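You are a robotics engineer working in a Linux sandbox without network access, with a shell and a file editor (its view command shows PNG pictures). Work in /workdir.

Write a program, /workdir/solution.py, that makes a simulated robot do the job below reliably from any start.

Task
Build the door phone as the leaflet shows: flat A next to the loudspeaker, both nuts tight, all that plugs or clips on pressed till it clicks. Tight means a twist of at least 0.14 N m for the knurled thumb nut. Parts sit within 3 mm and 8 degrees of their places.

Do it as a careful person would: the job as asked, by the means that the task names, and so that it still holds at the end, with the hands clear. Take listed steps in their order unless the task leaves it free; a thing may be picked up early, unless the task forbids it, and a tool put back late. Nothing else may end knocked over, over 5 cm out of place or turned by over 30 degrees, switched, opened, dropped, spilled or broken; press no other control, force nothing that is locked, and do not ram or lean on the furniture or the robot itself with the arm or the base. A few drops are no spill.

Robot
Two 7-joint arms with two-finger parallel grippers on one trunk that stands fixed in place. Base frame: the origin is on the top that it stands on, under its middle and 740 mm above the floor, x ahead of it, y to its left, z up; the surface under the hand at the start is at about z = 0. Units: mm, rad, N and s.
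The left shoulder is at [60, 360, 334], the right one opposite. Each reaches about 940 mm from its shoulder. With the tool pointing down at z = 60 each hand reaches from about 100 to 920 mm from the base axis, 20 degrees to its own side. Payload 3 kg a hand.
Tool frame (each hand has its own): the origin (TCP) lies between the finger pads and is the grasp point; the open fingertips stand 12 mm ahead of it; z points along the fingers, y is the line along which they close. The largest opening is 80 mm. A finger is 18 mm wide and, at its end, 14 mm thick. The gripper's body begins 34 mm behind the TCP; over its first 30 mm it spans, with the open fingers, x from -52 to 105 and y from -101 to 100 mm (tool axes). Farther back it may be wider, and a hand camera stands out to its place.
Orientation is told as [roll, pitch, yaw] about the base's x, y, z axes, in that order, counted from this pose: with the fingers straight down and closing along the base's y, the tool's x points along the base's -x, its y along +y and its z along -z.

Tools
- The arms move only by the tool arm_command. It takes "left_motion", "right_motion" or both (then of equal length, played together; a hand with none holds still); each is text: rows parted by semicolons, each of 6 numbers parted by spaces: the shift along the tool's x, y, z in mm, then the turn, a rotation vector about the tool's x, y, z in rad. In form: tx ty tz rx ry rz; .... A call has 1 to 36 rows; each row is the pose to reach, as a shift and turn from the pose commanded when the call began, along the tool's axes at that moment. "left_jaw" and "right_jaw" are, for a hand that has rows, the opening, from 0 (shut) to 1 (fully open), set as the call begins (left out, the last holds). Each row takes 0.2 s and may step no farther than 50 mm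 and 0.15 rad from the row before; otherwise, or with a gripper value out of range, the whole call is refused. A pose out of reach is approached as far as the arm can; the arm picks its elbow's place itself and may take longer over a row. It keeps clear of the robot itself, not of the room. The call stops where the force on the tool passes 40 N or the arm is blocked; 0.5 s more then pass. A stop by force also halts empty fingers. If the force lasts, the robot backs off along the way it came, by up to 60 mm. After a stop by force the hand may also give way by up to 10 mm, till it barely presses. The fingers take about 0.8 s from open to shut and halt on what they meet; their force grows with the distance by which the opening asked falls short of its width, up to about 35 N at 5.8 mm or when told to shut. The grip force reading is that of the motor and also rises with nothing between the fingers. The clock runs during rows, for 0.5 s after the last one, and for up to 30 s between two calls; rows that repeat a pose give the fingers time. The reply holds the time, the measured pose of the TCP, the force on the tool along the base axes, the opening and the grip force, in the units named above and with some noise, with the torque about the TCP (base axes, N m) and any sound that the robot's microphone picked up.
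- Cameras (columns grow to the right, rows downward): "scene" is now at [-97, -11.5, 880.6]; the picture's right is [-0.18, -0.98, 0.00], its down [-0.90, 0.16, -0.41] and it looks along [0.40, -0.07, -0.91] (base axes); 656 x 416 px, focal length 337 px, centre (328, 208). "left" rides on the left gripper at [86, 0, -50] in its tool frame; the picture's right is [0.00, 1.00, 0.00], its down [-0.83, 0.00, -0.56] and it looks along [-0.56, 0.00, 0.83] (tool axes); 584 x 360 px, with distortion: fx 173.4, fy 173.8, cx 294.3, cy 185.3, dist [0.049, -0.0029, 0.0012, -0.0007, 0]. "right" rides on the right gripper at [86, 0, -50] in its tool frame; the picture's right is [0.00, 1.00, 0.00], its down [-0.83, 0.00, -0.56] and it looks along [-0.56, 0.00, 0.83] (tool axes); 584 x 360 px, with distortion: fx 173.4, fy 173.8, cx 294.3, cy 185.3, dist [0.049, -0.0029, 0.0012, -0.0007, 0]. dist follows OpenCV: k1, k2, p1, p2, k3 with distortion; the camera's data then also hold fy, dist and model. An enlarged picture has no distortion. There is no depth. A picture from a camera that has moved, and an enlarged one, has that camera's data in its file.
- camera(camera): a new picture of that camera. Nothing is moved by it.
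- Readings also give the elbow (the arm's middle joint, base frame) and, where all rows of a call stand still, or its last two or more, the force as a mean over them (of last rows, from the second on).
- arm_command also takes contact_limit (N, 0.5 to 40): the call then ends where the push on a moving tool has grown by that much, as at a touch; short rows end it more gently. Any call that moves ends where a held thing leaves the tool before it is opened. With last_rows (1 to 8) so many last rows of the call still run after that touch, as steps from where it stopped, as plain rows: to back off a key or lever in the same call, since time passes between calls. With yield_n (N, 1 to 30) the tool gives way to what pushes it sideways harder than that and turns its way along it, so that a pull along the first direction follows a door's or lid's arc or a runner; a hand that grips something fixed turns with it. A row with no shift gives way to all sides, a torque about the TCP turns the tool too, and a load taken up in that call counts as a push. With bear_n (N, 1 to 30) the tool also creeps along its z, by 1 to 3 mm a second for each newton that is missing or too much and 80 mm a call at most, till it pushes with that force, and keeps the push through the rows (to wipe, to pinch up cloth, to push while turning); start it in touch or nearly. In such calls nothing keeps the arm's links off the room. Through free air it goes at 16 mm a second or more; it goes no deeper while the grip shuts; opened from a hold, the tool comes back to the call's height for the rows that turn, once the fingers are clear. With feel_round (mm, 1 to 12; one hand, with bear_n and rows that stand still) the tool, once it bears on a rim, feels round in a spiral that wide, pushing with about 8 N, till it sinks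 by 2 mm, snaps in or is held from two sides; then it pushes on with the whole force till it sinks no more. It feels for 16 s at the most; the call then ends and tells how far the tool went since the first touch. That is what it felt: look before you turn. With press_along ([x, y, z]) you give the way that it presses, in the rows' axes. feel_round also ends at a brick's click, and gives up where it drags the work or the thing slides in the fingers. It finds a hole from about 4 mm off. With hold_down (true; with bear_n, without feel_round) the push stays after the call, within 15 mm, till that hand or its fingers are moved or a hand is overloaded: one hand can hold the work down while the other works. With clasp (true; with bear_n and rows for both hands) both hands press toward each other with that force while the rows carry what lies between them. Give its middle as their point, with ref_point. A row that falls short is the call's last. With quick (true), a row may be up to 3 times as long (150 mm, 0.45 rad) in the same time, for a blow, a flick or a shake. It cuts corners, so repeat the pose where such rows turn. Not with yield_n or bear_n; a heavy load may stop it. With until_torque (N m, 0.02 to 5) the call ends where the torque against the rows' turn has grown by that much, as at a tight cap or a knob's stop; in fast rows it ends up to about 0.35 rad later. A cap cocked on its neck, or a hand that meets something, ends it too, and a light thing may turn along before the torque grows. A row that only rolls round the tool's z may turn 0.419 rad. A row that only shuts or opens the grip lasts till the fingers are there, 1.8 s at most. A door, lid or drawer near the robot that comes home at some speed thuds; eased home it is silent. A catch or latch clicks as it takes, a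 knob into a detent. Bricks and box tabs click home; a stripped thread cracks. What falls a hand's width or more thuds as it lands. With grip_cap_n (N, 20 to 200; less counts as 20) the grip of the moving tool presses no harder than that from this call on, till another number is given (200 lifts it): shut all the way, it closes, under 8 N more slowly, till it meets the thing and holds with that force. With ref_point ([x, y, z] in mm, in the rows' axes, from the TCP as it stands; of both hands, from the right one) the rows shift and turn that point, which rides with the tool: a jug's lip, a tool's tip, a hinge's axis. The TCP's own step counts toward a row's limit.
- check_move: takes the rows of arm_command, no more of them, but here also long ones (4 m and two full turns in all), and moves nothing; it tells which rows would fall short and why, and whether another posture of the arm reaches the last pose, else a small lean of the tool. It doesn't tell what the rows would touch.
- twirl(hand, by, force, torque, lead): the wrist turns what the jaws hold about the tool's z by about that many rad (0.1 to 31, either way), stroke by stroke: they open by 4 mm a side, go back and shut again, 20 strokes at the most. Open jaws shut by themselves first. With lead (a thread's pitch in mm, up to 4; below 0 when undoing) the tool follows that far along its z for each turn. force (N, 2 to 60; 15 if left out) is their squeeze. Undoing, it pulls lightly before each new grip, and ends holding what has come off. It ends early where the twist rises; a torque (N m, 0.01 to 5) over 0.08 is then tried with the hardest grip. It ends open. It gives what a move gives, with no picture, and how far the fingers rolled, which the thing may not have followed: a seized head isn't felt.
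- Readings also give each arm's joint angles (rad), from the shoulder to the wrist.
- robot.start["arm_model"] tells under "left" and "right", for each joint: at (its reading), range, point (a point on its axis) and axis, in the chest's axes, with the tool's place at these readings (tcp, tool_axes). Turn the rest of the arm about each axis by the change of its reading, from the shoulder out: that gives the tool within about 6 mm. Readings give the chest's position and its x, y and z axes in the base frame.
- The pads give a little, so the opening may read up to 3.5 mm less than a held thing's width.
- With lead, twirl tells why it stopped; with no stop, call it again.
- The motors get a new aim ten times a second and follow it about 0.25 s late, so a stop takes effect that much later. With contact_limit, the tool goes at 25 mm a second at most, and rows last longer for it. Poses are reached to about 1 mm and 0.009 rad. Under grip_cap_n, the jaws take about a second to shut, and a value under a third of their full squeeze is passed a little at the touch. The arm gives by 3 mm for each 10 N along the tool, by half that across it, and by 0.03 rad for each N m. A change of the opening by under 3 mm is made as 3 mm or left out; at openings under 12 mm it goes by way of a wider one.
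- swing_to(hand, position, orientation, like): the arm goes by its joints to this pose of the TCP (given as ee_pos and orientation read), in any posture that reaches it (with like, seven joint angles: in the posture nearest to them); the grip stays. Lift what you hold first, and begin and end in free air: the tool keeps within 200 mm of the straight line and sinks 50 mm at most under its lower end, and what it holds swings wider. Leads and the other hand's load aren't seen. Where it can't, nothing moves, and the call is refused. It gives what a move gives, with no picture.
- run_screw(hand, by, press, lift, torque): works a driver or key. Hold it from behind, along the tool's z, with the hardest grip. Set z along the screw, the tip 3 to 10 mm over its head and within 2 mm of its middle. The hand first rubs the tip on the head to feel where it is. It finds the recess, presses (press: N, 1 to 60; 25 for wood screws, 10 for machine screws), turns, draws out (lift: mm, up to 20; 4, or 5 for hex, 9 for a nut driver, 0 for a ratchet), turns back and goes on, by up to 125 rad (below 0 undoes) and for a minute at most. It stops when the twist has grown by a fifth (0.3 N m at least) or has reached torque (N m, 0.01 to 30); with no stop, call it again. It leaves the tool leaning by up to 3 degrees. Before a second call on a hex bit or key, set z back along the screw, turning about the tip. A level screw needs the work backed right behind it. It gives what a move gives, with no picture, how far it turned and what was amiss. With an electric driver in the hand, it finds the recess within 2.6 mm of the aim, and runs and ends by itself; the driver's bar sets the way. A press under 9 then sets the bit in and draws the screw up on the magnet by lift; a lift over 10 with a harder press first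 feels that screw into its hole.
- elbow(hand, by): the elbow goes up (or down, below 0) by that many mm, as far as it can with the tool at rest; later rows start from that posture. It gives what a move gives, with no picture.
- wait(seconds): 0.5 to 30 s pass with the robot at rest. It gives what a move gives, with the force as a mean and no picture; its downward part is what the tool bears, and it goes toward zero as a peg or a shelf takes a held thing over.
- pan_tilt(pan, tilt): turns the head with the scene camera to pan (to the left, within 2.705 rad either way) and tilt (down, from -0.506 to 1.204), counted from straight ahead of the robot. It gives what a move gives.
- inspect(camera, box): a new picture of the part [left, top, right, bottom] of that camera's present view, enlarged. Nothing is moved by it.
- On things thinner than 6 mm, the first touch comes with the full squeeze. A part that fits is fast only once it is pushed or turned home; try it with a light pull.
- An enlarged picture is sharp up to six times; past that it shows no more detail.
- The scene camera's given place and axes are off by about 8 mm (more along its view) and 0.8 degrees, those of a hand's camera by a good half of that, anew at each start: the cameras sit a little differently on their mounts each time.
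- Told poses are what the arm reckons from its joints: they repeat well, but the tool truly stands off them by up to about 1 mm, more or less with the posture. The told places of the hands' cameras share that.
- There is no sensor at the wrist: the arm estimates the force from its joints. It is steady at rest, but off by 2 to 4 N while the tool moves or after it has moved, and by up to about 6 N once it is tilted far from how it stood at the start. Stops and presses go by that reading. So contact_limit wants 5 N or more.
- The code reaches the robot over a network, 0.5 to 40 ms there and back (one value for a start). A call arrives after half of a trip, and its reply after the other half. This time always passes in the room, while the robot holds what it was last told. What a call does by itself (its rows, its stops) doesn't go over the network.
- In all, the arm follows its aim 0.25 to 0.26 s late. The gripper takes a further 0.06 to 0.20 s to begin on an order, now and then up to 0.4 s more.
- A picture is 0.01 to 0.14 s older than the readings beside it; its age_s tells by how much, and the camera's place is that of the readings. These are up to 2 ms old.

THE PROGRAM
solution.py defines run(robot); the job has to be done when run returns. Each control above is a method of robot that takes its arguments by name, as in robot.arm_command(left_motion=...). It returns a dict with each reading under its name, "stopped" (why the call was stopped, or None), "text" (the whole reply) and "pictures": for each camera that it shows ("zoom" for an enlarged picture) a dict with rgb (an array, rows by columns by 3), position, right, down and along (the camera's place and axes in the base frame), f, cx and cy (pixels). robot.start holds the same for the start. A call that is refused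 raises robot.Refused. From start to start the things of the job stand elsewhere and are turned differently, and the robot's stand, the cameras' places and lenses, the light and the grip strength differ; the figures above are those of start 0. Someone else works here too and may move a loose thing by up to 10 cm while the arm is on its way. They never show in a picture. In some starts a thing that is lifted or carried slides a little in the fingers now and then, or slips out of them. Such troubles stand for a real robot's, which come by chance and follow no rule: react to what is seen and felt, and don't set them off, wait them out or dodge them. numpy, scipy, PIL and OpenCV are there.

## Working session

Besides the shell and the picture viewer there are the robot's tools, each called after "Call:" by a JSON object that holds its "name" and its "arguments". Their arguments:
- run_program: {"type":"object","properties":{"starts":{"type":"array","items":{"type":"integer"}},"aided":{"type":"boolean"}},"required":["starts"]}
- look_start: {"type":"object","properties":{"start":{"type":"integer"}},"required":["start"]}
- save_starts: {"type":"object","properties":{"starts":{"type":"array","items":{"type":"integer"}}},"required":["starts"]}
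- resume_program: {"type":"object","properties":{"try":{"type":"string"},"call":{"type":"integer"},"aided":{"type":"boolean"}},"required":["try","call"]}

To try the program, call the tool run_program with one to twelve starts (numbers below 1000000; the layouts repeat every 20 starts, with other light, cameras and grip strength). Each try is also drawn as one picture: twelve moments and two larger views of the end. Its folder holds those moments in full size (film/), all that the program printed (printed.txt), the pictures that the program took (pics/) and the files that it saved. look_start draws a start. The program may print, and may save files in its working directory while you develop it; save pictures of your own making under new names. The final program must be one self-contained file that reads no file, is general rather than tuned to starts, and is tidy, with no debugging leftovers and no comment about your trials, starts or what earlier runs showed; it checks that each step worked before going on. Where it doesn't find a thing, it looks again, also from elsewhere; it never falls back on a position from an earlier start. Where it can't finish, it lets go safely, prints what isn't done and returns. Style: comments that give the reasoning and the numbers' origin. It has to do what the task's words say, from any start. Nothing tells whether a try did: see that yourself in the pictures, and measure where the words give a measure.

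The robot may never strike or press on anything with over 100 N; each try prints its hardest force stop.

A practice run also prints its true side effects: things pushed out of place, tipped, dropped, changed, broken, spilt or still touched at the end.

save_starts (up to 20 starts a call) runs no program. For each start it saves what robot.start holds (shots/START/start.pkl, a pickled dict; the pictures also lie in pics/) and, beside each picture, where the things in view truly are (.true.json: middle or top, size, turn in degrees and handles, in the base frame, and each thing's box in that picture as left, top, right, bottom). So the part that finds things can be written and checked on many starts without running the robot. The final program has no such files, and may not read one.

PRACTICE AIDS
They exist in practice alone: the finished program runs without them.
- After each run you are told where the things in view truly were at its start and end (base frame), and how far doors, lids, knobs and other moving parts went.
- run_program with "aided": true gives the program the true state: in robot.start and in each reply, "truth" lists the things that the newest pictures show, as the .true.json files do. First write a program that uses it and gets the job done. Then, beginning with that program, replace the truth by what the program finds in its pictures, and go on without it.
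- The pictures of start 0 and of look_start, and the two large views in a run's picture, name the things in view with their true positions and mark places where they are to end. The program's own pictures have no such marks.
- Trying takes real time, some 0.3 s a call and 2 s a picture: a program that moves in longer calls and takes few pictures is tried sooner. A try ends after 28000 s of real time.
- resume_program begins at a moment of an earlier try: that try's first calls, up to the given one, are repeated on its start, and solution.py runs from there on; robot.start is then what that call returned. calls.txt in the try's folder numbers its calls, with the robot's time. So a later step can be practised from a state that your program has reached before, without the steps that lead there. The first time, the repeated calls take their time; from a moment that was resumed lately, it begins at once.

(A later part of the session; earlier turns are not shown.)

```bash
cd /workdir && cat src/a_geom.py src/e_arm.py
```

```text
"""Builds the door phone as its leaflet shows.

Every part is known by its shape and paints. The hands' cameras are calibrated on the chassis and
then find the parts by fitting those shapes to their pictures. Each part is taken in a way that lets
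it go into its seat, if need be by way of the other hand or of the table. Over the seat, part and
socket are measured in one picture; the part is felt in and pressed till it clicks, or twirled
tight. After a mishap the step goes on from whatever a new look shows.
"""

import contextlib
import functools
import itertools
from dataclasses import dataclass

import cv2
import numpy as np
from scipy.optimize import least_squares
from scipy.spatial.transform import Rotation

# ---------------------------------------------------------------------------
# Poses: 4 x 4 matrices, mm and rad
# ---------------------------------------------------------------------------

EX, EY, EZ = np.eye(3)
DOWN = np.diag([-1.0, 1.0, -1.0])  # the tool's axes at orientation [0, 0, 0]


def pose(position=(0, 0, 0), axes=None):
    result = np.eye(4)
    result[:3, 3] = position
    if axes is not None:
        result[:3, :3] = axes
    return result


def turn(vector):
    return Rotation.from_rotvec(vector).as_matrix()


def turn_vector(axes):
    return Rotation.from_matrix(axes).as_rotvec()


def inverse(frame):
    return pose(-frame[:3, :3].T @ frame[:3, 3], frame[:3, :3].T)


def place(frame, points):
    return np.asarray(points, float) @ frame[:3, :3].T + frame[:3, 3]


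def shifted(frame, shift):
    return pose(frame[:3, 3] + shift, frame[:3, :3])


def nudged(frame, step):
    """The frame after a shift and a turn along its own axes."""
    return frame @ pose(step[:3], turn(step[3:]))


def step_between(start, end):
    relative = inverse(start) @ end
    return np.r_[relative[:3, 3], turn_vector(relative[:3, :3])]


def differs(one, other, shift, angle):
    step = step_between(one, other)
    return np.linalg.norm(step[:3]) > shift or np.linalg.norm(step[3:]) > angle


def unit(vector):
    return vector / np.maximum(np.linalg.norm(vector, axis=-1, keepdims=True), 1e-9)


def angle_between(a, b):
    return np.arccos(np.clip(unit(a) @ unit(b), -1, 1))


def shortest_turn(a, b):
    """The least rotation that takes direction a to direction b."""
    axis = np.cross(a, b)
    if np.linalg.norm(axis) < 1e-6:
        axis = np.cross(a, EX if abs(a[0]) < 0.9 else EY)
    return turn(unit(axis) * angle_between(a, b))


def frame_along(z, y_hint):
    x = unit(np.cross(y_hint, z))
    return np.c_[x, np.cross(unit(z), x), unit(z)]


# ---------------------------------------------------------------------------
# Shapes: outlines swept along z, with sample points on edges and faces
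# ---------------------------------------------------------------------------


def ring(diameter, z, at=(0, 0), sides=24):
    angle = np.arange(sides) * 2 * np.pi / sides
    return np.c_[at[0] + diameter / 2 * np.cos(angle),
                 at[1] + diameter / 2 * np.sin(angle), np.full(sides, float(z))]


def rect(width, length, z, at=(0, 0)):
    corners = np.array([[1, 1], [-1, 1], [-1, -1], [1, -1]]) * [width / 2, length / 2]
    return np.c_[corners + at, np.full(4, float(z))]


def sweep(*items):
    """Faces between successive outlines: outline, colour, outline, ...

    The outlines run anticlockwise and follow the surface from below, up the
    outside and in over the top. A colour at either end closes that end.
    Returns a list of (corners, colour).
    """
    faces = []
    for i, colour in enumerate(items):
        if not isinstance(colour, str):
            continue
        if i == 0:
            faces.append((items[1][::-1], colour))
        elif i == len(items) - 1:
            faces.append((items[-2], colour))
        else:
            low, high = items[i - 1], items[i + 1]
            for k in range(len(low)):
                faces.append((np.array([low[k - 1], low[k], high[k], high[k - 1]]), colour))
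    return faces


# Radius of the edges of the moulded bodies, by their paint. Left out, it would put a part 2 mm too far away.
FILLETS = {"green": 1.0, "blue": 1.5, "red": 1.2, "yellow": 1.2, "teal": 1.2}


class Shape:
    """A surface of flat convex faces, and what a camera sees of it. The backing's edges don't count."""

    def __init__(self, faces, spacing=1.0, backing=()):
        self.faces, self.spacing = faces, spacing
        triangles, self.colours, edges = [], [], {}
        for corners, colour in [*faces, *backing]:
            triangles += [corners[[0, k - 1, k]] for k in range(2, len(corners))]
            self.colours += [colour] * (len(corners) - 2)
        for corners, colour in faces:
            normal = unit(np.cross(corners, np.roll(corners, -1, 0)).sum(0))
            for k in range(len(corners)):
                ends = corners[k - 1], corners[k]
                key = frozenset(tuple(np.round(end, 3)) for end in ends)
                edges.setdefault(key, (ends, []))[1].append((normal, colour))
        self.triangles = np.array(triangles)
        self.colours = np.array(self.colours)
        self.corners = np.unique(self.triangles.reshape(-1, 3), axis=0)
        self.middle = (self.corners.min(0) + self.corners.max(0)) / 2
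        self.radius = np.linalg.norm(self.corners - self.middle, axis=1).max()

        self.ends = np.array([ends for ends, _ in edges.values()])
        sides = [(met[0], met[-1], len(met)) for _, met in edges.values()]
        normals = np.array([[a[0], b[0]] for a, b, _ in sides])
        # Facets of a round wall (15 degrees apart) show only as its outline.
        crease = np.array([count == 1 or a[1] != b[1] or a[0] @ b[0] < 0.8
                           for a, b, count in sides])
        fillets = np.array([FILLETS.get(a[1], 0) * (count == 2 and a[1] == b[1]) for a, b, count in sides])
        run = self.ends[:, 1] - self.ends[:, 0]
        length = np.linalg.norm(run, axis=1)
        counts = np.maximum(1, np.round(length / spacing)).astype(int)
        self.edge = np.repeat(np.arange(len(counts)), counts)
        self.share = np.concatenate([(np.arange(n) + 0.5) / n for n in counts])
        self.points = self.ends[self.edge, 0] + self.share[:, None] * run[self.edge]
        self.tangents = unit(run)[self.edge]
        self.normals, self.crease, self.fillets = normals[self.edge], crease[self.edge], fillets[self.edge]
        self.weights = (length / counts / spacing)[self.edge]

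    def hits(self, eye, targets):
        """First face on the ray from eye to each target: (share of the way, index)."""
        a = self.triangles[:, 0] - eye
        b, c = self.triangles[:, 1] - eye, self.triangles[:, 2] - eye
        normal = np.cross(b - a, c - a)
        depth = (a * normal).sum(1)
        front = np.flatnonzero(depth < 0)
        a, b, c, rays = a[front], b[front], c[front], targets - eye
        ray, face = np.nonzero((rays @ np.cross(a, b).T <= 0) & (rays @ np.cross(b, c).T <= 0)
                               & (rays @ np.cross(c, a).T <= 0))
        face = front[face]
        share = depth[face] / np.minimum((rays[ray] * normal[face]).sum(1), -1e-9)
        shares, faces = np.full(len(rays), np.inf), np.zeros(len(rays), int)
        nearest_last = np.argsort(-share)
        shares[ray[nearest_last]], faces[ray[nearest_last]] = share[nearest_last], face[nearest_last]
        return shares, faces

    def hides(self, eye, targets, slack=0.4):
        return self.hits(eye, targets)[0] < 1 - slack / np.linalg.norm(targets - eye, axis=1)

    def visible_edges(self, eye, among=True):
        facing = np.einsum("nij,nj->ni", self.normals, eye - self.points) > 0
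        shown = np.flatnonzero(np.where(self.crease, facing.any(1), facing[:, 0] != facing[:, 1]) & among)
        return shown[~self.hides(eye, self.points[shown])]

    def apparent(self, index, eye):
        """Where these edge points show: a fillet's outline is where the sight grazes it, else its middle."""
        points, normals = self.points[index], self.normals[index]
        outward, grazing = normals.sum(1), unit(np.cross(self.tangents[index], points - eye))
        grazing *= np.sign((grazing * outward).sum(1, keepdims=True))
        both_seen = (np.einsum("nij,nj->ni", normals, eye - points) > 0).all(1, keepdims=True)
        return points + self.fillets[index, None] * (np.where(both_seen, unit(outward), grazing) - outward)

    def colours_seen(self, eye, targets):
        """The colour on the ray to each target; "" where it misses the shape."""
        share, index = self.hits(eye, targets)
        return np.where(np.isfinite(share), self.colours[index], "")


# ---------------------------------------------------------------------------
# The arms: joints, bodies, and their distance to things
# ---------------------------------------------------------------------------

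HANDS = {"left": 1, "right": -1}
OTHER = {"left": "right", "right": "left"}
# Link lengths as arm_model gives them, each in the frame of the joint before it.
UPPER_ARM, FOREARM, WRIST = np.array([[82.5, 0, 316], [-82.5, 0, 384], [-88, 0, 207]])
LOWEST = np.array([-2.862, -1.728, -2.862, 0.105, -2.862, -0.576, -3.648])
HIGHEST = np.array([2.862, 1.728, 2.862, 3.037, 2.862, 3.124, 2.077])
FINGERTIP = 12.0  # ahead of the TCP
FULL_OPENING = 80.0
# Ways round: over the parts, ahead and away from the trunk, or back and away from the leaflet.
DETOURS = ([0, 0, 20], [0, 0, 100], [120, 0, 60], [-90, 0, 60], [120, 0, 220], [-120, 0, 180], [240, 0, 150])


def shoulder(hand):
    return np.array([60.0, 360.0 * HANDS[hand], 334.0])


def about(axis, angles):
    """Rotations about y (axis 1) or z (axis 2), one for each angle."""
    i, j = (axis + 1) % 3, (axis + 2) % 3
    result = np.zeros(np.shape(angles) + (3, 3))
    result[..., axis, axis] = 1
    result[..., i, i] = result[..., j, j] = np.cos(angles)
    result[..., j, i] = np.sin(angles)
    result[..., i, j] = -np.sin(angles)
    return result


def wrapped(angle):
    return (angle + np.pi) % (2 * np.pi) - np.pi


def mirrored(hand, joints):
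    """The left arm counts its joints 1, 3, 5 and 7 the other way round."""
    return joints * np.array([-HANDS[hand], 1] * 4)[:7]


def postures(hand, tool, count=72):
    """All joint angles that reach this pose, sampled along the last joint's range."""
    q7 = np.linspace(LOWEST[6], HIGHEST[6], count)
    wrist = tool[:3, :3] @ about(2, HANDS[hand] * q7)
    span = tool[:3, 3] - wrist @ WRIST - shoulder(hand)
    upper, fore = np.linalg.norm(UPPER_ARM), np.linalg.norm(FOREARM)
    stretched = np.arctan2(UPPER_ARM[0], UPPER_ARM[2]) - np.arctan2(FOREARM[0], FOREARM[2])
    found = []
    with np.errstate(invalid="ignore"):
        q4 = stretched + np.arccos(((span ** 2).sum(1) - upper ** 2 - fore ** 2) / (2 * upper * fore))
        in_forearm = about(1, -q4) @ UPPER_ARM + FOREARM
        in_wrist = np.einsum("nji,nj->ni", wrist, span)
        swing = np.arccos(in_forearm[:, 2] / np.hypot(in_wrist[:, 0], in_wrist[:, 2]))
        for side in (1, -1):
            q6 = wrapped(side * swing - np.arctan2(in_wrist[:, 0], in_wrist[:, 2]) - 1.3) + 1.3
            bent = np.einsum("nij,nj->ni", about(1, q6), in_wrist)
            q5 = wrapped(np.arctan2(0, in_forearm[:, 0]) - np.arctan2(bent[:, 1], bent[:, 0]))
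            top = wrist @ about(1, -q6) @ about(2, -q5) @ about(1, -q4)
            for lean in (1, -1):
                found.append(np.c_[np.arctan2(lean * top[:, 1, 2], lean * top[:, 0, 2]),
                                   lean * np.arccos(np.clip(top[:, 2, 2], -1, 1)),
                                   np.arctan2(lean * top[:, 2, 1], -lean * top[:, 2, 0]),
                                   q4, q5, q6, -HANDS[hand] * q7])
        joints = mirrored(hand, np.vstack(found))
        return joints[((joints >= LOWEST) & (joints <= HIGHEST)).all(1)]


def beads(start, end, count, radius):
    """A row of balls, as (x, y, z, radius)."""
    return np.c_[np.linspace(start, end, count), np.full(count, radius)]


def carried(origins, axes, balls):
    """Balls given in a link's frame, for many placings of that link."""
    centres = origins[..., None, :] + balls[..., :3] @ np.swapaxes(axes, -1, -2)
    return np.concatenate([centres, np.broadcast_to(balls[..., 3:], centres.shape[:-1] + (1,))], -1)


# The gripper's body, the block on its back and its camera, as the other hand's camera shows them.
GRIPPER_BODY = np.vstack([beads([x, -91, z], [x, 91, z], 11, 12) for x in (-11, 11) for z in (-46, -85)]
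                         + [beads([-40, y, -58], [-40, y, -74], 2, 14) for y in (-6, 6)]
                         + [beads([88, 0, -67], [88, 0, -67], 1, 21), beads([40, 0, -90], [65, 0, -78], 2, 10)])


# A finger from its tip back to the body, as (z, inner face, outer face, half width); y counts from the pad.
FINGER = ((12, 0, 14, 9), (6, 0, 15, 9), (0, 0, 15, 9), (-6, 0, 15, 9), (-12, 9, 19, 10), (-22, 14, 26, 10),
          (-34, 12, 26, 10))
# Points 3 mm apart on the finger's end, and round each section farther back.
FINGER_POINTS = np.array([[x * half, inner + y * (outer - inner), z, 0] for z, inner, outer, half in FINGER
                          for x in np.linspace(-1, 1, 7 if z == FINGERTIP else 4)
                          for y in np.linspace(0, 1, 6 if z == FINGERTIP else 4)
                          if z == FINGERTIP or abs(x) == 1 or y in (0, 1)])


def finger_balls(opening):
    one = FINGER_POINTS + np.multiply.outer(opening, [[0, 0.5, 0, 0]])
    return np.concatenate([one, one * [1, -1, 1, 1]], -2)


def finger_blocks(opening):
    return [block((2 * half, outer - inner), low, high, (0, side * (opening + inner + outer) / 2))
            for side in (-1, 1) for low, high, inner, outer, half in ((-6, 12, 0, 15, 9), (-34, -6, 4, 26, 10))]


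def finger_shape(opening):
    faces = []
    for side in (-1, 1):
        items = ["dark"]
        for z, inner, outer, half in FINGER[::-1]:
            items += [rect(2 * half, outer - inner, z, (0, side * (opening + inner + outer) / 2)), "dark"]
        faces += sweep(*items)
    return Shape(faces, spacing=50)


def placed_balls(frame, balls):
    return carried(frame[..., :3, 3], frame[..., :3, :3], balls)


def arm_balls(hand, joints):
    """For rows of joint angles: balls round the upper arm, the forearm and the wrist; and the tool."""
    q = mirrored(hand, np.atleast_2d(joints))
    root = np.broadcast_to(shoulder(hand), (len(q), 3))
    turret = about(2, q[:, 0])
    upper = turret @ about(1, q[:, 1]) @ about(2, q[:, 2])
    elbow = root + upper @ UPPER_ARM
    fore = upper @ about(1, q[:, 3])
    pivot = elbow + fore @ FOREARM
    twisted = fore @ about(2, q[:, 4])
    wrist = twisted @ about(1, q[:, 5])
    tools = np.tile(np.eye(4), (len(q), 1, 1))
    tools[:, :3, 3], tools[:, :3, :3] = pivot + wrist @ WRIST, wrist @ about(2, q[:, 6])
    inner = np.concatenate([carried(root, turret, beads([0, -70, 0], [0, 70, 0], 3, 58)),
                            carried(root, upper, beads([0, 0, 70], [0, 0, 210], 3, 58))], 1)
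    middle = np.concatenate([carried(elbow, fore, beads([0, -55, 0], [0, 55, 0], 3, 58)),
                             carried(elbow, fore, beads([-82, 0, 90], [-82, 0, 170], 2, 58)),
                             carried(pivot, twisted, beads([0, 70, -160], [0, 85, -70], 3, 32))], 1)
    outer = np.concatenate([carried(pivot, twisted, beads([0, 0, 0], [0, 75, 0], 2, 52)),
                            carried(pivot, wrist, beads([-88, 0, -10], [-88, 0, 75], 3, 46))], 1)
    return inner, middle, outer, tools


# The camera's pole and the arms' columns; check_move shows that the controller keeps 100 mm from a column's axis.
TRUNK = np.vstack([beads([0, 0, 0], [0, 0, 700], 15, 45)]
                  + [beads([60, 354 * side, 25], [60, 354 * side, 225], 6, 94) for side in HANDS.values()])


def ball_gap(a, b):
    """Least gap between two sets of balls, for each placing."""
    apart = np.linalg.norm(a[..., :, None, :3] - b[..., None, :, :3], axis=-1)
    return (apart - a[..., :, None, 3] - b[..., None, :, 3]).min((-1, -2))


class Blocks:
    """Boxes and cylinders that the robot has to keep off: (frame, size, is round)."""

    def __init__(self, blocks):
        self.blocks = [(inverse(frame), np.divide(size, 2), is_round) for frame, size, is_round in blocks]

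    @staticmethod
    def distance(points, back, half, is_round):
        x, y, z = np.abs(back[:3, :3] @ points.T + back[:3, 3:])
        beyond = np.array([np.hypot(x, y) - half[0], z - half[2]] if is_round else [x - half[0], y - half[1], z - half[2]])
        return np.sqrt((np.maximum(beyond, 0) ** 2).sum(0)) + np.minimum(beyond.max(0), 0)

    def gaps(self, balls, enough=60.0):
        """Each ball's gap to the nearest block; wider gaps than are enough aren't told apart."""
        points = balls[..., :3].reshape(-1, 3)
        low, high = points.min(0), points.max(0)
        middle, span = (low + high) / 2, (high - low) / 2
        reach = enough + balls[..., 3].max()
        least = np.full(len(points), reach)
        for back, half, is_round in self.blocks:
            if (np.abs(place(back, middle)) - np.abs(back[:3, :3]) @ span - half < reach).all():
                least = np.minimum(least, self.distance(points, back, half, is_round))
        return least.reshape(balls.shape[:-1]) - balls[..., 3]

    def gap(self, balls, enough=60.0):
        return self.gaps(balls, enough).min(-1)


def as_balls(points):
    return np.c_[points, np.zeros(len(points))]


def shortfall(value, wanted):
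    """0 from the wanted value on, 1 at nothing."""
    return np.maximum(0, 1 - value / wanted) ** 2


def body_gaps(hand, joints):
    """For rows of joint angles: the arm's balls, its tools, and how far it keeps off the robot itself."""
    inner, middle, outer, tools = arm_balls(hand, joints)
    gripper = placed_balls(tools, np.vstack([GRIPPER_BODY, beads([0, -50, 0], [0, 50, 0], 2, 15)]))
    # The controller stops at about 10 mm by these balls, but at up to 50 mm between wrist and shoulder.
    gaps = np.min([ball_gap(outer, inner) - 35, ball_gap(gripper, inner) - 10,
                   ball_gap(np.concatenate([middle, outer, gripper], 1), TRUNK) - 10], 0)
    return np.concatenate([inner, middle, outer, gripper], 1), tools, gaps


def obstacle(hand, joints):
    """An arm as the other one has to see it: the controller gives its shoulder a wide berth."""
    balls = body_gaps(hand, joints)[0][0]
    balls[:3, 3] += 35
    return balls


def is_regular(joints):
    """The controller gets stuck with the upper arm or forearm rolled over, and in a fully folded arm."""
    return (np.abs(joints[..., [2, 4]]) < 1.9).all(-1) & (joints[..., 3] < 2.93)


def best_posture(hand, tool, room, other_arm, near=None):
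    """The most relaxed posture for this pose, as (cost, joints); the cost is infinite if there is none."""
    joints = postures(hand, tool)
    joints = joints[is_regular(joints)]
    margins = np.minimum(joints - LOWEST, HIGHEST - joints)
    costs = (3 * shortfall(margins, 0.35).sum(1) + 0.3 * joints[:, 2] ** 2 + 0.15 * joints[:, 4] ** 2
             + 6 * np.maximum(joints[:, 3] - 2.45, 0) ** 2 + 3 * shortfall(joints[:, 3], 1.1))
    ranks = costs if near is None else costs + (joints - near) ** 2 @ ([0.1] * 6 + [0.02])
    order, best = np.argsort(ranks), (np.inf, np.inf, None)
    # The easiest few first; where they are hemmed in, the elbow is swung farther out.
    for batch in (order[:3], order[3:36:3]):
        if len(batch) and ranks[batch[0]] < best[0] - 0.2:
            balls, _, gaps = body_gaps(hand, joints[batch])
            links = balls[:, :-len(GRIPPER_BODY) - 2]
            gaps = np.min([gaps, room.gap(links) - 10, ball_gap(balls, other_arm) - 10], 0)
            crowding = np.where(gaps > 0, 2 * shortfall(gaps, 40), np.inf)
            best = min(best, *zip(ranks[batch] + crowding, costs[batch] + crowding, joints[batch]), key=lambda x: x[0])
    return best[1:]


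def route_between(hand, start, end, is_clear, depth):
    """Postures to swing to in turn, or None. A swing that isn't clear is split at a point above its straight line."""
    if is_clear(start, end):
        return [end]
    for detour in DETOURS if depth else ():
        via, goal = (start + end) / 2, arm_balls(hand, [start, end])[3][:, :3, 3].mean(0) + detour
        for _ in range(5):
            tips = arm_balls(hand, via + 0.001 * np.eye(8, 7))[3][:, :3, 3]
            via = via + np.linalg.pinv((tips[:7] - tips[7]).T / 0.001) @ (goal - tips[7])
        if is_regular(via) and body_gaps(hand, via)[2][0] > 5 and ((via > LOWEST + 0.05) & (via < HIGHEST - 0.05)).all():
            first = route_between(hand, start, via, is_clear, depth - 1)
            second = first and route_between(hand, via, end, is_clear, depth - 1)
            if second:
                return first + second
    return None
```

```bash
cd /workdir && cat src/b_fit.py
```

```text
# ---------------------------------------------------------------------------
# Pictures, and fitting a shape's edges to them
# ---------------------------------------------------------------------------


# Each paint's RGB at a middling exposure, and how dim or bright it gets in shade or glare.
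PAINTS = {"dark": ((46, 51, 54), 0, 85), "grey": ((86, 84, 86), 55, 140), "steel": ((150, 150, 154), 55, 255),
          "white": ((205, 205, 208), 110, 255), "cream": ((165, 158, 138), 80, 240), "glass": ((46, 57, 92), 30, 130),
          "red": ((181, 68, 64), 35, 210), "yellow": ((206, 170, 50), 45, 210), "teal": ((61, 155, 167), 40, 200),
          "blue": ((72, 94, 160), 35, 180), "green": ((50, 82, 63), 25, 140), "chrome": ((150, 150, 154), 55, 255),
          "black": ((25, 27, 28), 0, 55)}
BOARD_GREEN = 69, 93, 86
UNKNOWN = "unknown"  # the paint of holes and mirroring faces, which show whatever is there
EDGE_WAYS = 8
PAINT_MAP = {name: EDGE_WAYS + number for number, name in enumerate(PAINTS)}  # the maps of edges come first
MARGIN = 100  # blank pixels round the maps, for stencils that reach beyond the picture


def chroma(rgb):
    """Colour ratios that stay the same in light and shade."""
    levels = np.log(np.asarray(rgb, np.float32) + 15)
    return levels[..., 0] - levels[..., 1], levels[..., 2] - levels[..., 1]


def likeness(rgb, paint):
    """From 0 to 1: how well each pixel passes for that paint."""
    typical, dimmest, brightest = PAINTS[paint]
    (a, b), (want_a, want_b) = chroma(rgb), chroma(typical)
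    size = np.hypot(want_a, want_b)
    # Glare and deep shade wash a colour out, to about half of its strength.
    strength = np.clip((a * want_a + b * want_b) / max(size ** 2, 1e-4), 0.55, 1.35)
    miss = ((a - strength * want_a) ** 2 + (b - strength * want_b) ** 2) / (0.1 + 0.08 * size) ** 2
    level = rgb.mean(-1)
    return np.exp(-0.5 * (miss + ((level - np.clip(level, dimmest, brightest)) / 12) ** 2))


def off_board(rgb):
    """From 0 to 1: how far each pixel's colour is from the board's, which keeps to within 0.05 in light and shade."""
    (a, b), (want_a, want_b) = chroma(rgb), chroma(BOARD_GREEN)
    return 1 - np.exp(-0.5 * ((a - want_a) ** 2 + (b - want_b) ** 2) / 0.06 ** 2)


def gleam(rgb):
    """From 0 to 1: is it brighter or darker here than all round? That tells round chrome from the grey table."""
    level = np.uint8(np.clip(rgb.mean(-1), 0, 255))
    # The window is 40 mm wide or more, so that a bell push fills less than half of it.
    contrast = np.abs(np.log((level + np.float32(30)) / (cv2.medianBlur(level, 61) + np.float32(30))))
    return np.clip((cv2.dilate(contrast, np.ones((3, 3))) - 0.04) / 0.1, 0, 1)


def faint(one, other):
    """Is an edge between these paints ("" for the surroundings) likely to be faint?"""
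    return (one == other) | (np.isin(one, ("", UNKNOWN)) & np.isin(other, ("", UNKNOWN)))


def edge_maps(rgb):
    """From 0 to 1, for each of eight directions: is there a step across it near this pixel?"""
    levels = cv2.GaussianBlur(np.log(rgb + 30), (0, 0), 0.8)
    dx, dy = (cv2.Sobel(levels, -1, *order, scale=1 / 8) for order in ((1, 0), (0, 1)))
    xx, xy, yy = (dx * dx).sum(2), (dx * dy).sum(2), (dy * dy).sum(2)
    # Grain and soft shadows stay under 0.03 a pixel; a part's outline has 0.12 and more.
    strength = np.clip((np.sqrt(xx + yy) - 0.03) / 0.1, 0, 1)
    for angle in np.arange(EDGE_WAYS) * 2 * np.pi / EDGE_WAYS:
        aligned = ((xx - yy) * np.cos(angle) + 2 * xy * np.sin(angle)) / (xx + yy + 1e-9)
        yield cv2.blur((strength * np.clip(aligned, 0, 1) ** 2).astype(np.float32), (3, 3))


class View:
    """A picture with its camera's frame (x right, y down, z along the view)."""

    def __init__(self, picture, frame):
        self.rgb = np.ascontiguousarray(picture["rgb"]).astype(np.float32)
        self.frame = frame
        self.focal = np.array([picture["f"], picture.get("fy", picture["f"])])
        # The told centre counts from the picture's edge, arrays from the first pixel's middle.
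        self.centre = np.array([picture["cx"], picture["cy"]]) - 0.5
        self.bend = picture.get("dist", (0, 0))[:2]
        self.size = np.array(self.rgb.shape[1::-1])
        self.screens = []  # (shape, frame) of things that may stand in the way
        self.forget_cues()
        self.explain([])

    @property
    def eye(self):
        return self.frame[:3, 3]

    def project(self, points):
        local = (points - self.eye) @ self.frame[:3, :3]
        flat = local[..., :2] / np.maximum(local[..., 2:], 1.0)
        spread = np.minimum((flat ** 2).sum(-1, keepdims=True), 8.0)
        return self.centre + self.focal * flat * (1 + spread * (self.bend[0] + spread * self.bend[1]))

    def inside(self, pixels, margin=0):
        return ((pixels >= margin) & (pixels <= self.size - 1 - margin)).all(-1)

    def scale(self, point):
        """Pixels a millimetre at that point."""
        return self.focal[0] / max((point - self.eye) @ self.frame[:3, 2], 1.0)

    def sample(self, pixels):
        pixels = pixels.astype(np.float32)
        return cv2.remap(self.rgb, pixels[..., 0], pixels[..., 1], cv2.INTER_LINEAR,
                         borderMode=cv2.BORDER_REPLICATE)

    def cues(self, point, cell):
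        """Maps of edges and paints (0 to 255), with pixels of about cell mm at that point; and their scale."""
        shrink = 1 / max(1, round(self.scale(point) * cell))
        if shrink not in self.all_cues:
            rgb = cv2.resize(self.rgb, None, fx=shrink, fy=shrink, interpolation=cv2.INTER_AREA)
            smooth = cv2.GaussianBlur(rgb, (0, 0), 0.7)
            foreign = off_board(smooth)
            paints = (foreign * likeness(smooth, paint) * (gleam(smooth) if paint == "chrome" else 1) for paint in PAINTS)
            maps = itertools.chain(edge_maps(rgb), paints)
            self.all_cues[shrink] = np.array([np.uint8(255 * one) for one in maps])
        if shrink not in self.open_cues:
            maps = self.all_cues[shrink]
            maps = maps * cv2.resize(self.unexplained, maps.shape[:0:-1], interpolation=cv2.INTER_NEAREST)
            self.open_cues[shrink] = np.pad(maps, ((0, 0), (MARGIN, MARGIN), (MARGIN, MARGIN)))
        return self.open_cues[shrink], shrink

    def forget_cues(self):
        self.all_cues, self.open_cues = {}, {}

    def explain(self, things):
        """Blank out these (shape, frame) and no others, so that a search doesn't take them for something else."""
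        covered = np.zeros(self.rgb.shape[:2], np.uint8)
        for shape, frame in things:
            triangles = place(frame, shape.triangles)
            ahead = ((triangles - self.eye) @ self.frame[:3, 2] > 10).all(1)
            for corners in np.round(self.project(triangles[ahead])).astype(np.int32):
                cv2.fillConvexPoly(covered, corners, 1)
        self.unexplained = 1 - cv2.dilate(covered, np.ones((5, 5)))
        self.open_cues = {}

    def clear(self, points, screens=()):
        """Which of these points neither the view's own screens nor these hide."""
        shown = np.ones(len(points), bool)
        for shape, frame in [*self.screens, *screens]:
            back = inverse(frame)
            shown &= ~shape.hides(place(back, self.eye), place(back, points))
        return shown


def mosaic(views, centre, reach, scale=1.7):
    """Pictures from one standpoint, joined into one that looks straight down on centre +- reach (x, y)."""
    eye, size = views[0].eye, np.round(2 * scale * np.array(reach)).astype(int)
    corner = centre[:2] + np.array(reach) * [-1, 1]
    column, row = np.meshgrid(*(np.arange(count) + 0.5 for count in size))
    ground = np.stack([corner[0] + column / scale, corner[1] - row / scale, 0 * row], -1)

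    def blended(strip):
        total, weights = 0, 0
        for view in views:
            pixels = view.project(strip)
            # Each picture fades out toward its border, so that no seam shows; sharper ones count more.
            room = np.minimum(pixels, view.size - 1 - pixels).min(-1, keepdims=True)
            weight = np.exp(np.clip(room, -150, 25) / 4) * view.focal[0] ** 6
            total, weights = total + weight * view.sample(pixels), weights + weight
        return np.float32(total / weights)

    rgb = np.vstack([blended(strip) for strip in np.array_split(ground, 16)])
    cx, cy = scale * (eye[:2] - corner) * [1, -1]
    joined = View({"rgb": rgb, "f": scale * eye[2], "cx": cx, "cy": cy}, pose(eye, np.diag([1.0, -1, -1])))
    joined.screens = views[0].screens
    return joined


class EdgeMatch:
    """For each visible edge point of a shape, the steps in the picture across that edge."""

    CHOICES = 3

    def __init__(self, shape, frame, view, reach, screens):
        self.view = view
        eye = place(inverse(frame), view.eye)
        index = shape.visible_edges(eye, view.inside(view.project(place(frame, shape.points)), 3))
        self.index = index = index[view.clear(place(frame, shape.points[index]), screens)]
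        if not len(index):
            return
        self.points = shape.apparent(index, eye)
        world = place(frame, self.points)
        self.scale = view.scale(world.mean(0))
        self.pixels = view.project(world)
        along = view.project(place(frame, self.points + shape.tangents[index])) - self.pixels
        self.weights = shape.weights[index] * np.minimum(np.linalg.norm(along, axis=1) / self.scale, 1)
        along = unit(along)
        self.across = along[:, ::-1] * [1, -1]

        # Between two paints the step has a known direction; within one paint it is only shading.
        aside = unit(np.cross(shape.tangents[index], self.points - eye)) * 0.25
        sides = [shape.colours_seen(eye, shape.points[index] + way * aside) for way in (-1, 1)]
        paints = [np.array([PAINTS[colour][0] if colour not in ("", "steel", "chrome", UNKNOWN) else (np.nan,) * 3
                            for colour in side]) for side in sides]
        expected = unit(np.nan_to_num((paints[1] - paints[0]) / (paints[1] + paints[0] + 60)))
        self.weights = self.weights * np.where(faint(*sides), 0.3, 1)

        span = int(reach * self.scale) + 3
        offsets = np.arange(-span, span + 1)
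        line = self.pixels[:, None] + offsets[:, None] * self.across[:, None]
        # Averaging along the edge takes out the grain.
        gap = np.clip(self.scale / 4, 0.7, 2.0)
        profile = sum(view.sample(line + k * gap * along[:, None]) for k in (-2, -1, 0, 1, 2)) / 5
        change = profile[:, 2:] - profile[:, :-2]
        slope = np.linalg.norm(change, axis=2)
        slope *= np.einsum("nkc,nc->nk", change, expected) >= 0
        before, here, after = slope[:, :-2], slope[:, 1:-1], slope[:, 2:]
        # Steps count against the local brightness, as dark parts have faint edges.
        peaks = ((here >= before) & (here > after)) * here / (profile[:, 2:-2].mean(2) + 30)
        best = np.argsort(-peaks, axis=1)[:, :self.CHOICES]
        before, here, after, peaks = (np.take_along_axis(x, best, 1) for x in (before, here, after, peaks))
        fine = 0.5 * (before - after) / np.minimum(before - 2 * here + after, -1e-9)
        self.offsets = offsets[2:-2][best] + np.clip(fine, -0.5, 0.5)
        # Grain gives steps up to about 0.05; from 0.25 on an edge is beyond doubt.
        self.strengths = np.clip((peaks - 0.05) / 0.2, 0, 1)

    def moved(self, world):
        """How far, in mm across the edge, the points have moved in the picture."""
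        return ((self.view.project(world) - self.pixels) * self.across).sum(-1) / self.scale

    def misses(self, world, tolerance):
        """Distance in mm from each point to its likeliest step, and the trust in that."""
        tolerance = max(tolerance, 0.7 / self.scale)
        miss = self.offsets / self.scale - self.moved(world)[:, None]
        trust = self.strengths / (1 + (miss / tolerance) ** 2) ** 2
        rows, best = np.arange(len(miss)), trust.argmax(1)
        return miss[rows, best], trust[rows, best] * self.weights

    def weakest_share(self, trust):
        """The share of the edges that was found, for the direction in which it is least."""
        found, wanted = ((self.across.T * weights) @ self.across for weights in (trust, self.weights))
        return np.linalg.eigvals(np.linalg.solve(wanted + 1e-3 * np.eye(2), found)).real.min()


@dataclass
class Fit:
    """A fitted frame, and what the edges tell of it."""

    frame: np.ndarray
    information: np.ndarray
    length: float = 0.0  # of the visible edges
    found: float = 0.0  # the share of them that the picture has
    weakest: float = 0.0  # that share in the worst direction


def fit_edges(shape, frame, view, slack, reaches=(2.5, 1.2, 0.7), screens=()):
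    """Move the frame till the shape's edges lie on the picture's edges.

    slack is a 6 x 6 information matrix that holds the frame near its first value.
    screens are (shape, frame) of things that the shape stands in, which hide some of its edges.
    """
    first = frame
    probes = np.diag([0.05] * 3 + [0.002] * 3)
    for reach in reaches:
        match = EdgeMatch(shape, frame, view, reach, screens)
        if len(match.index) <= 5:
            return Fit(first, np.zeros((6, 6)))
        slope = np.stack([match.moved(place(nudged(frame, probe), match.points)) / probe.sum() for probe in probes], 1)
        for tolerance in reach * np.array([0.8, 0.6, 0.45, 0.35]):
            miss, trust = match.misses(place(frame, match.points), tolerance)
            # Neighbouring points err alike, so each counts as good to 0.3 mm or 2 px only.
            weighted = slope.T * trust / max(0.3, 2 / match.scale) ** 2
            gained, pull = weighted @ slope, weighted @ miss + slack @ step_between(frame, first)
            frame = nudged(frame, np.linalg.solve(gained + slack, pull))
    _, trust = match.misses(place(frame, match.points), max(0.6, 1.6 / match.scale))
    weight = match.weights.sum()
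    return Fit(frame, gained, weight * shape.spacing, trust.sum() / weight, match.weakest_share(trust))


def leeway(frame, axes, shifts, turns):
    """Information matrix for expected errors (mm, rad) along the given axes."""
    local = np.kron(np.eye(2), frame[:3, :3].T @ axes)
    return local @ np.diag(1 / np.r_[shifts, turns] ** 2) @ local.T


# ---------------------------------------------------------------------------
# Searching a picture for a shape
# ---------------------------------------------------------------------------


def spread_directions(count):
    height = 1 - (2 * np.arange(count) + 1) / count
    angle = np.arange(count) * np.pi * (3 - np.sqrt(5))
    return np.c_[np.sqrt(1 - height ** 2) * np.cos(angle), np.sqrt(1 - height ** 2) * np.sin(angle), height]


SIGHT_LINES = spread_directions(400)  # 10 degrees apart
EDGE_MARKS, FACE_MARKS, RIM_MARKS = 64, 48, 24


def picked(weights, count):
    """So many indices, spread evenly over the weights."""
    total = np.cumsum(weights)
    return np.searchsorted(total, (np.arange(count) + 0.5) / count * total[-1])


@functools.lru_cache(maxsize=None)
def stencil(shape, sight_line):
    """What to expect of a shape from that side.

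    Returns marks on its edges, on its faces and just outside its outline; the edges' tangents;
    and for the other marks the map to read: the paint that a face has and its surroundings lack.
    """
    toward = SIGHT_LINES[sight_line]
    eye = shape.middle + toward * max(300, 3 * shape.radius)
    index = shape.visible_edges(eye)
    points, tangents = shape.points[index], shape.tangents[index]
    aside = np.cross(tangents, unit(eye - points))
    length, aside = shape.weights[index] * np.linalg.norm(aside, axis=1), unit(aside)
    left, right = (shape.colours_seen(eye, points + way * 0.25 * aside) for way in (-1, 1))
    edges = picked(length * np.where(faint(left, right), 0.2, 1), EDGE_MARKS)
    rim = picked(length * (left != right) * np.where((left == "") | (right == ""), 1, 0.01), RIM_MARKS)
    outside = points[rim] + aside[rim] * np.where(left[rim] == "", -2.5, 2.5)[:, None]

    axes = frame_along(toward, EY)
    flat = (shape.corners - shape.middle) @ axes
    grid = np.stack(np.meshgrid(*np.linspace(flat.min(0), flat.max(0), 36).T[:2], 0), -1).reshape(-1, 3)
    rays = shape.middle + grid @ axes.T - eye
    share, face = shape.hits(eye, eye + rays)
    hit = np.isfinite(share) & (shape.colours[face] != UNKNOWN)
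    surface, paints = eye + rays[hit] * share[hit, None], shape.colours[face[hit]]
    # A small patch of its own paint tells more than its area would suggest.
    _, group, area = np.unique(paints, return_inverse=True, return_counts=True)
    order = np.argsort(group, kind="stable")
    faces = order[picked(area[group[order]] ** -0.5, FACE_MARKS)]
    paints = np.r_[paints[faces], np.where(left == "", right, left)[rim]]
    return (np.vstack([shape.apparent(index[edges], eye), surface[faces], outside]), tangents[edges],
            np.array([PAINT_MAP.get(paint, PAINT_MAP["chrome"]) for paint in paints]))


def stencil_scores(shape, view, frames, shifts, cell):
    """How well the picture bears out each frame (rows) after each shift (columns), up to about 1."""
    axes, origins = frames[:, :3, :3], frames[:, None, :3, 3]
    middle = (axes @ shape.middle).mean(0) + origins.mean((0, 1))
    lines = ((view.eye - middle) @ axes @ SIGHT_LINES.T).argmax(1)
    marks, tangents, paints = (np.array(x) for x in zip(*(stencil(shape, line) for line in lines)))
    marks = marks @ np.swapaxes(axes, 1, 2) + origins
    pixels = view.project(marks)
    along = view.project(marks[:, :EDGE_MARKS] + tangents @ np.swapaxes(axes, 1, 2)) - pixels[:, :EDGE_MARKS]
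    ways = np.round(np.arctan2(-along[..., 0], along[..., 1]) / np.pi * EDGE_WAYS).astype(int) % EDGE_WAYS

    maps, shrink = view.cues(middle, cell)
    _, height, width = maps.shape
    cells = np.round((pixels + 0.5) * shrink - 0.5).astype(int) + MARGIN
    cells = np.clip(cells, MARGIN // 2, np.array([width, height]) - 1 - MARGIN // 2)
    steps = np.round((view.project(middle + shifts) - view.project(middle)) * shrink).astype(int)
    steps = np.clip(steps, -MARGIN // 2, MARGIN // 2) @ [1, width]
    places = (np.c_[ways, paints] * height * width + cells @ [1, width]).T
    scores = np.zeros((len(frames), len(shifts)), np.float32)
    for group, weight in zip(np.split(places, [EDGE_MARKS, EDGE_MARKS + FACE_MARKS]), (0.5, 0.5, -0.25)):
        total = np.zeros(scores.shape, np.uint16)
        for column in group:
            total += maps.ravel().take(column[:, None] + steps)
        scores += total * np.float32(weight / 255 / len(group))
    return scores


def grid_shifts(reach, step, axes=np.eye(3)):
    """A square of shifts in the plane of the first two axes."""
    ticks = np.arange(-(reach // step), reach // step + 1) * step
    return np.array(list(itertools.product(ticks, ticks, [0]))) @ axes.T


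def best_placings(shape, view, frames, shifts, count, cell=0.65):
    """The likeliest few of these frames, each with its best shift, as (score, frame)."""
    frames = np.array(frames)
    scores = stencil_scores(shape, view, frames, shifts, cell)
    order = np.argsort(-scores.max(1))[:count]
    return [(scores[k].max(), shifted(frames[k], shifts[scores[k].argmax()])) for k in order]
```

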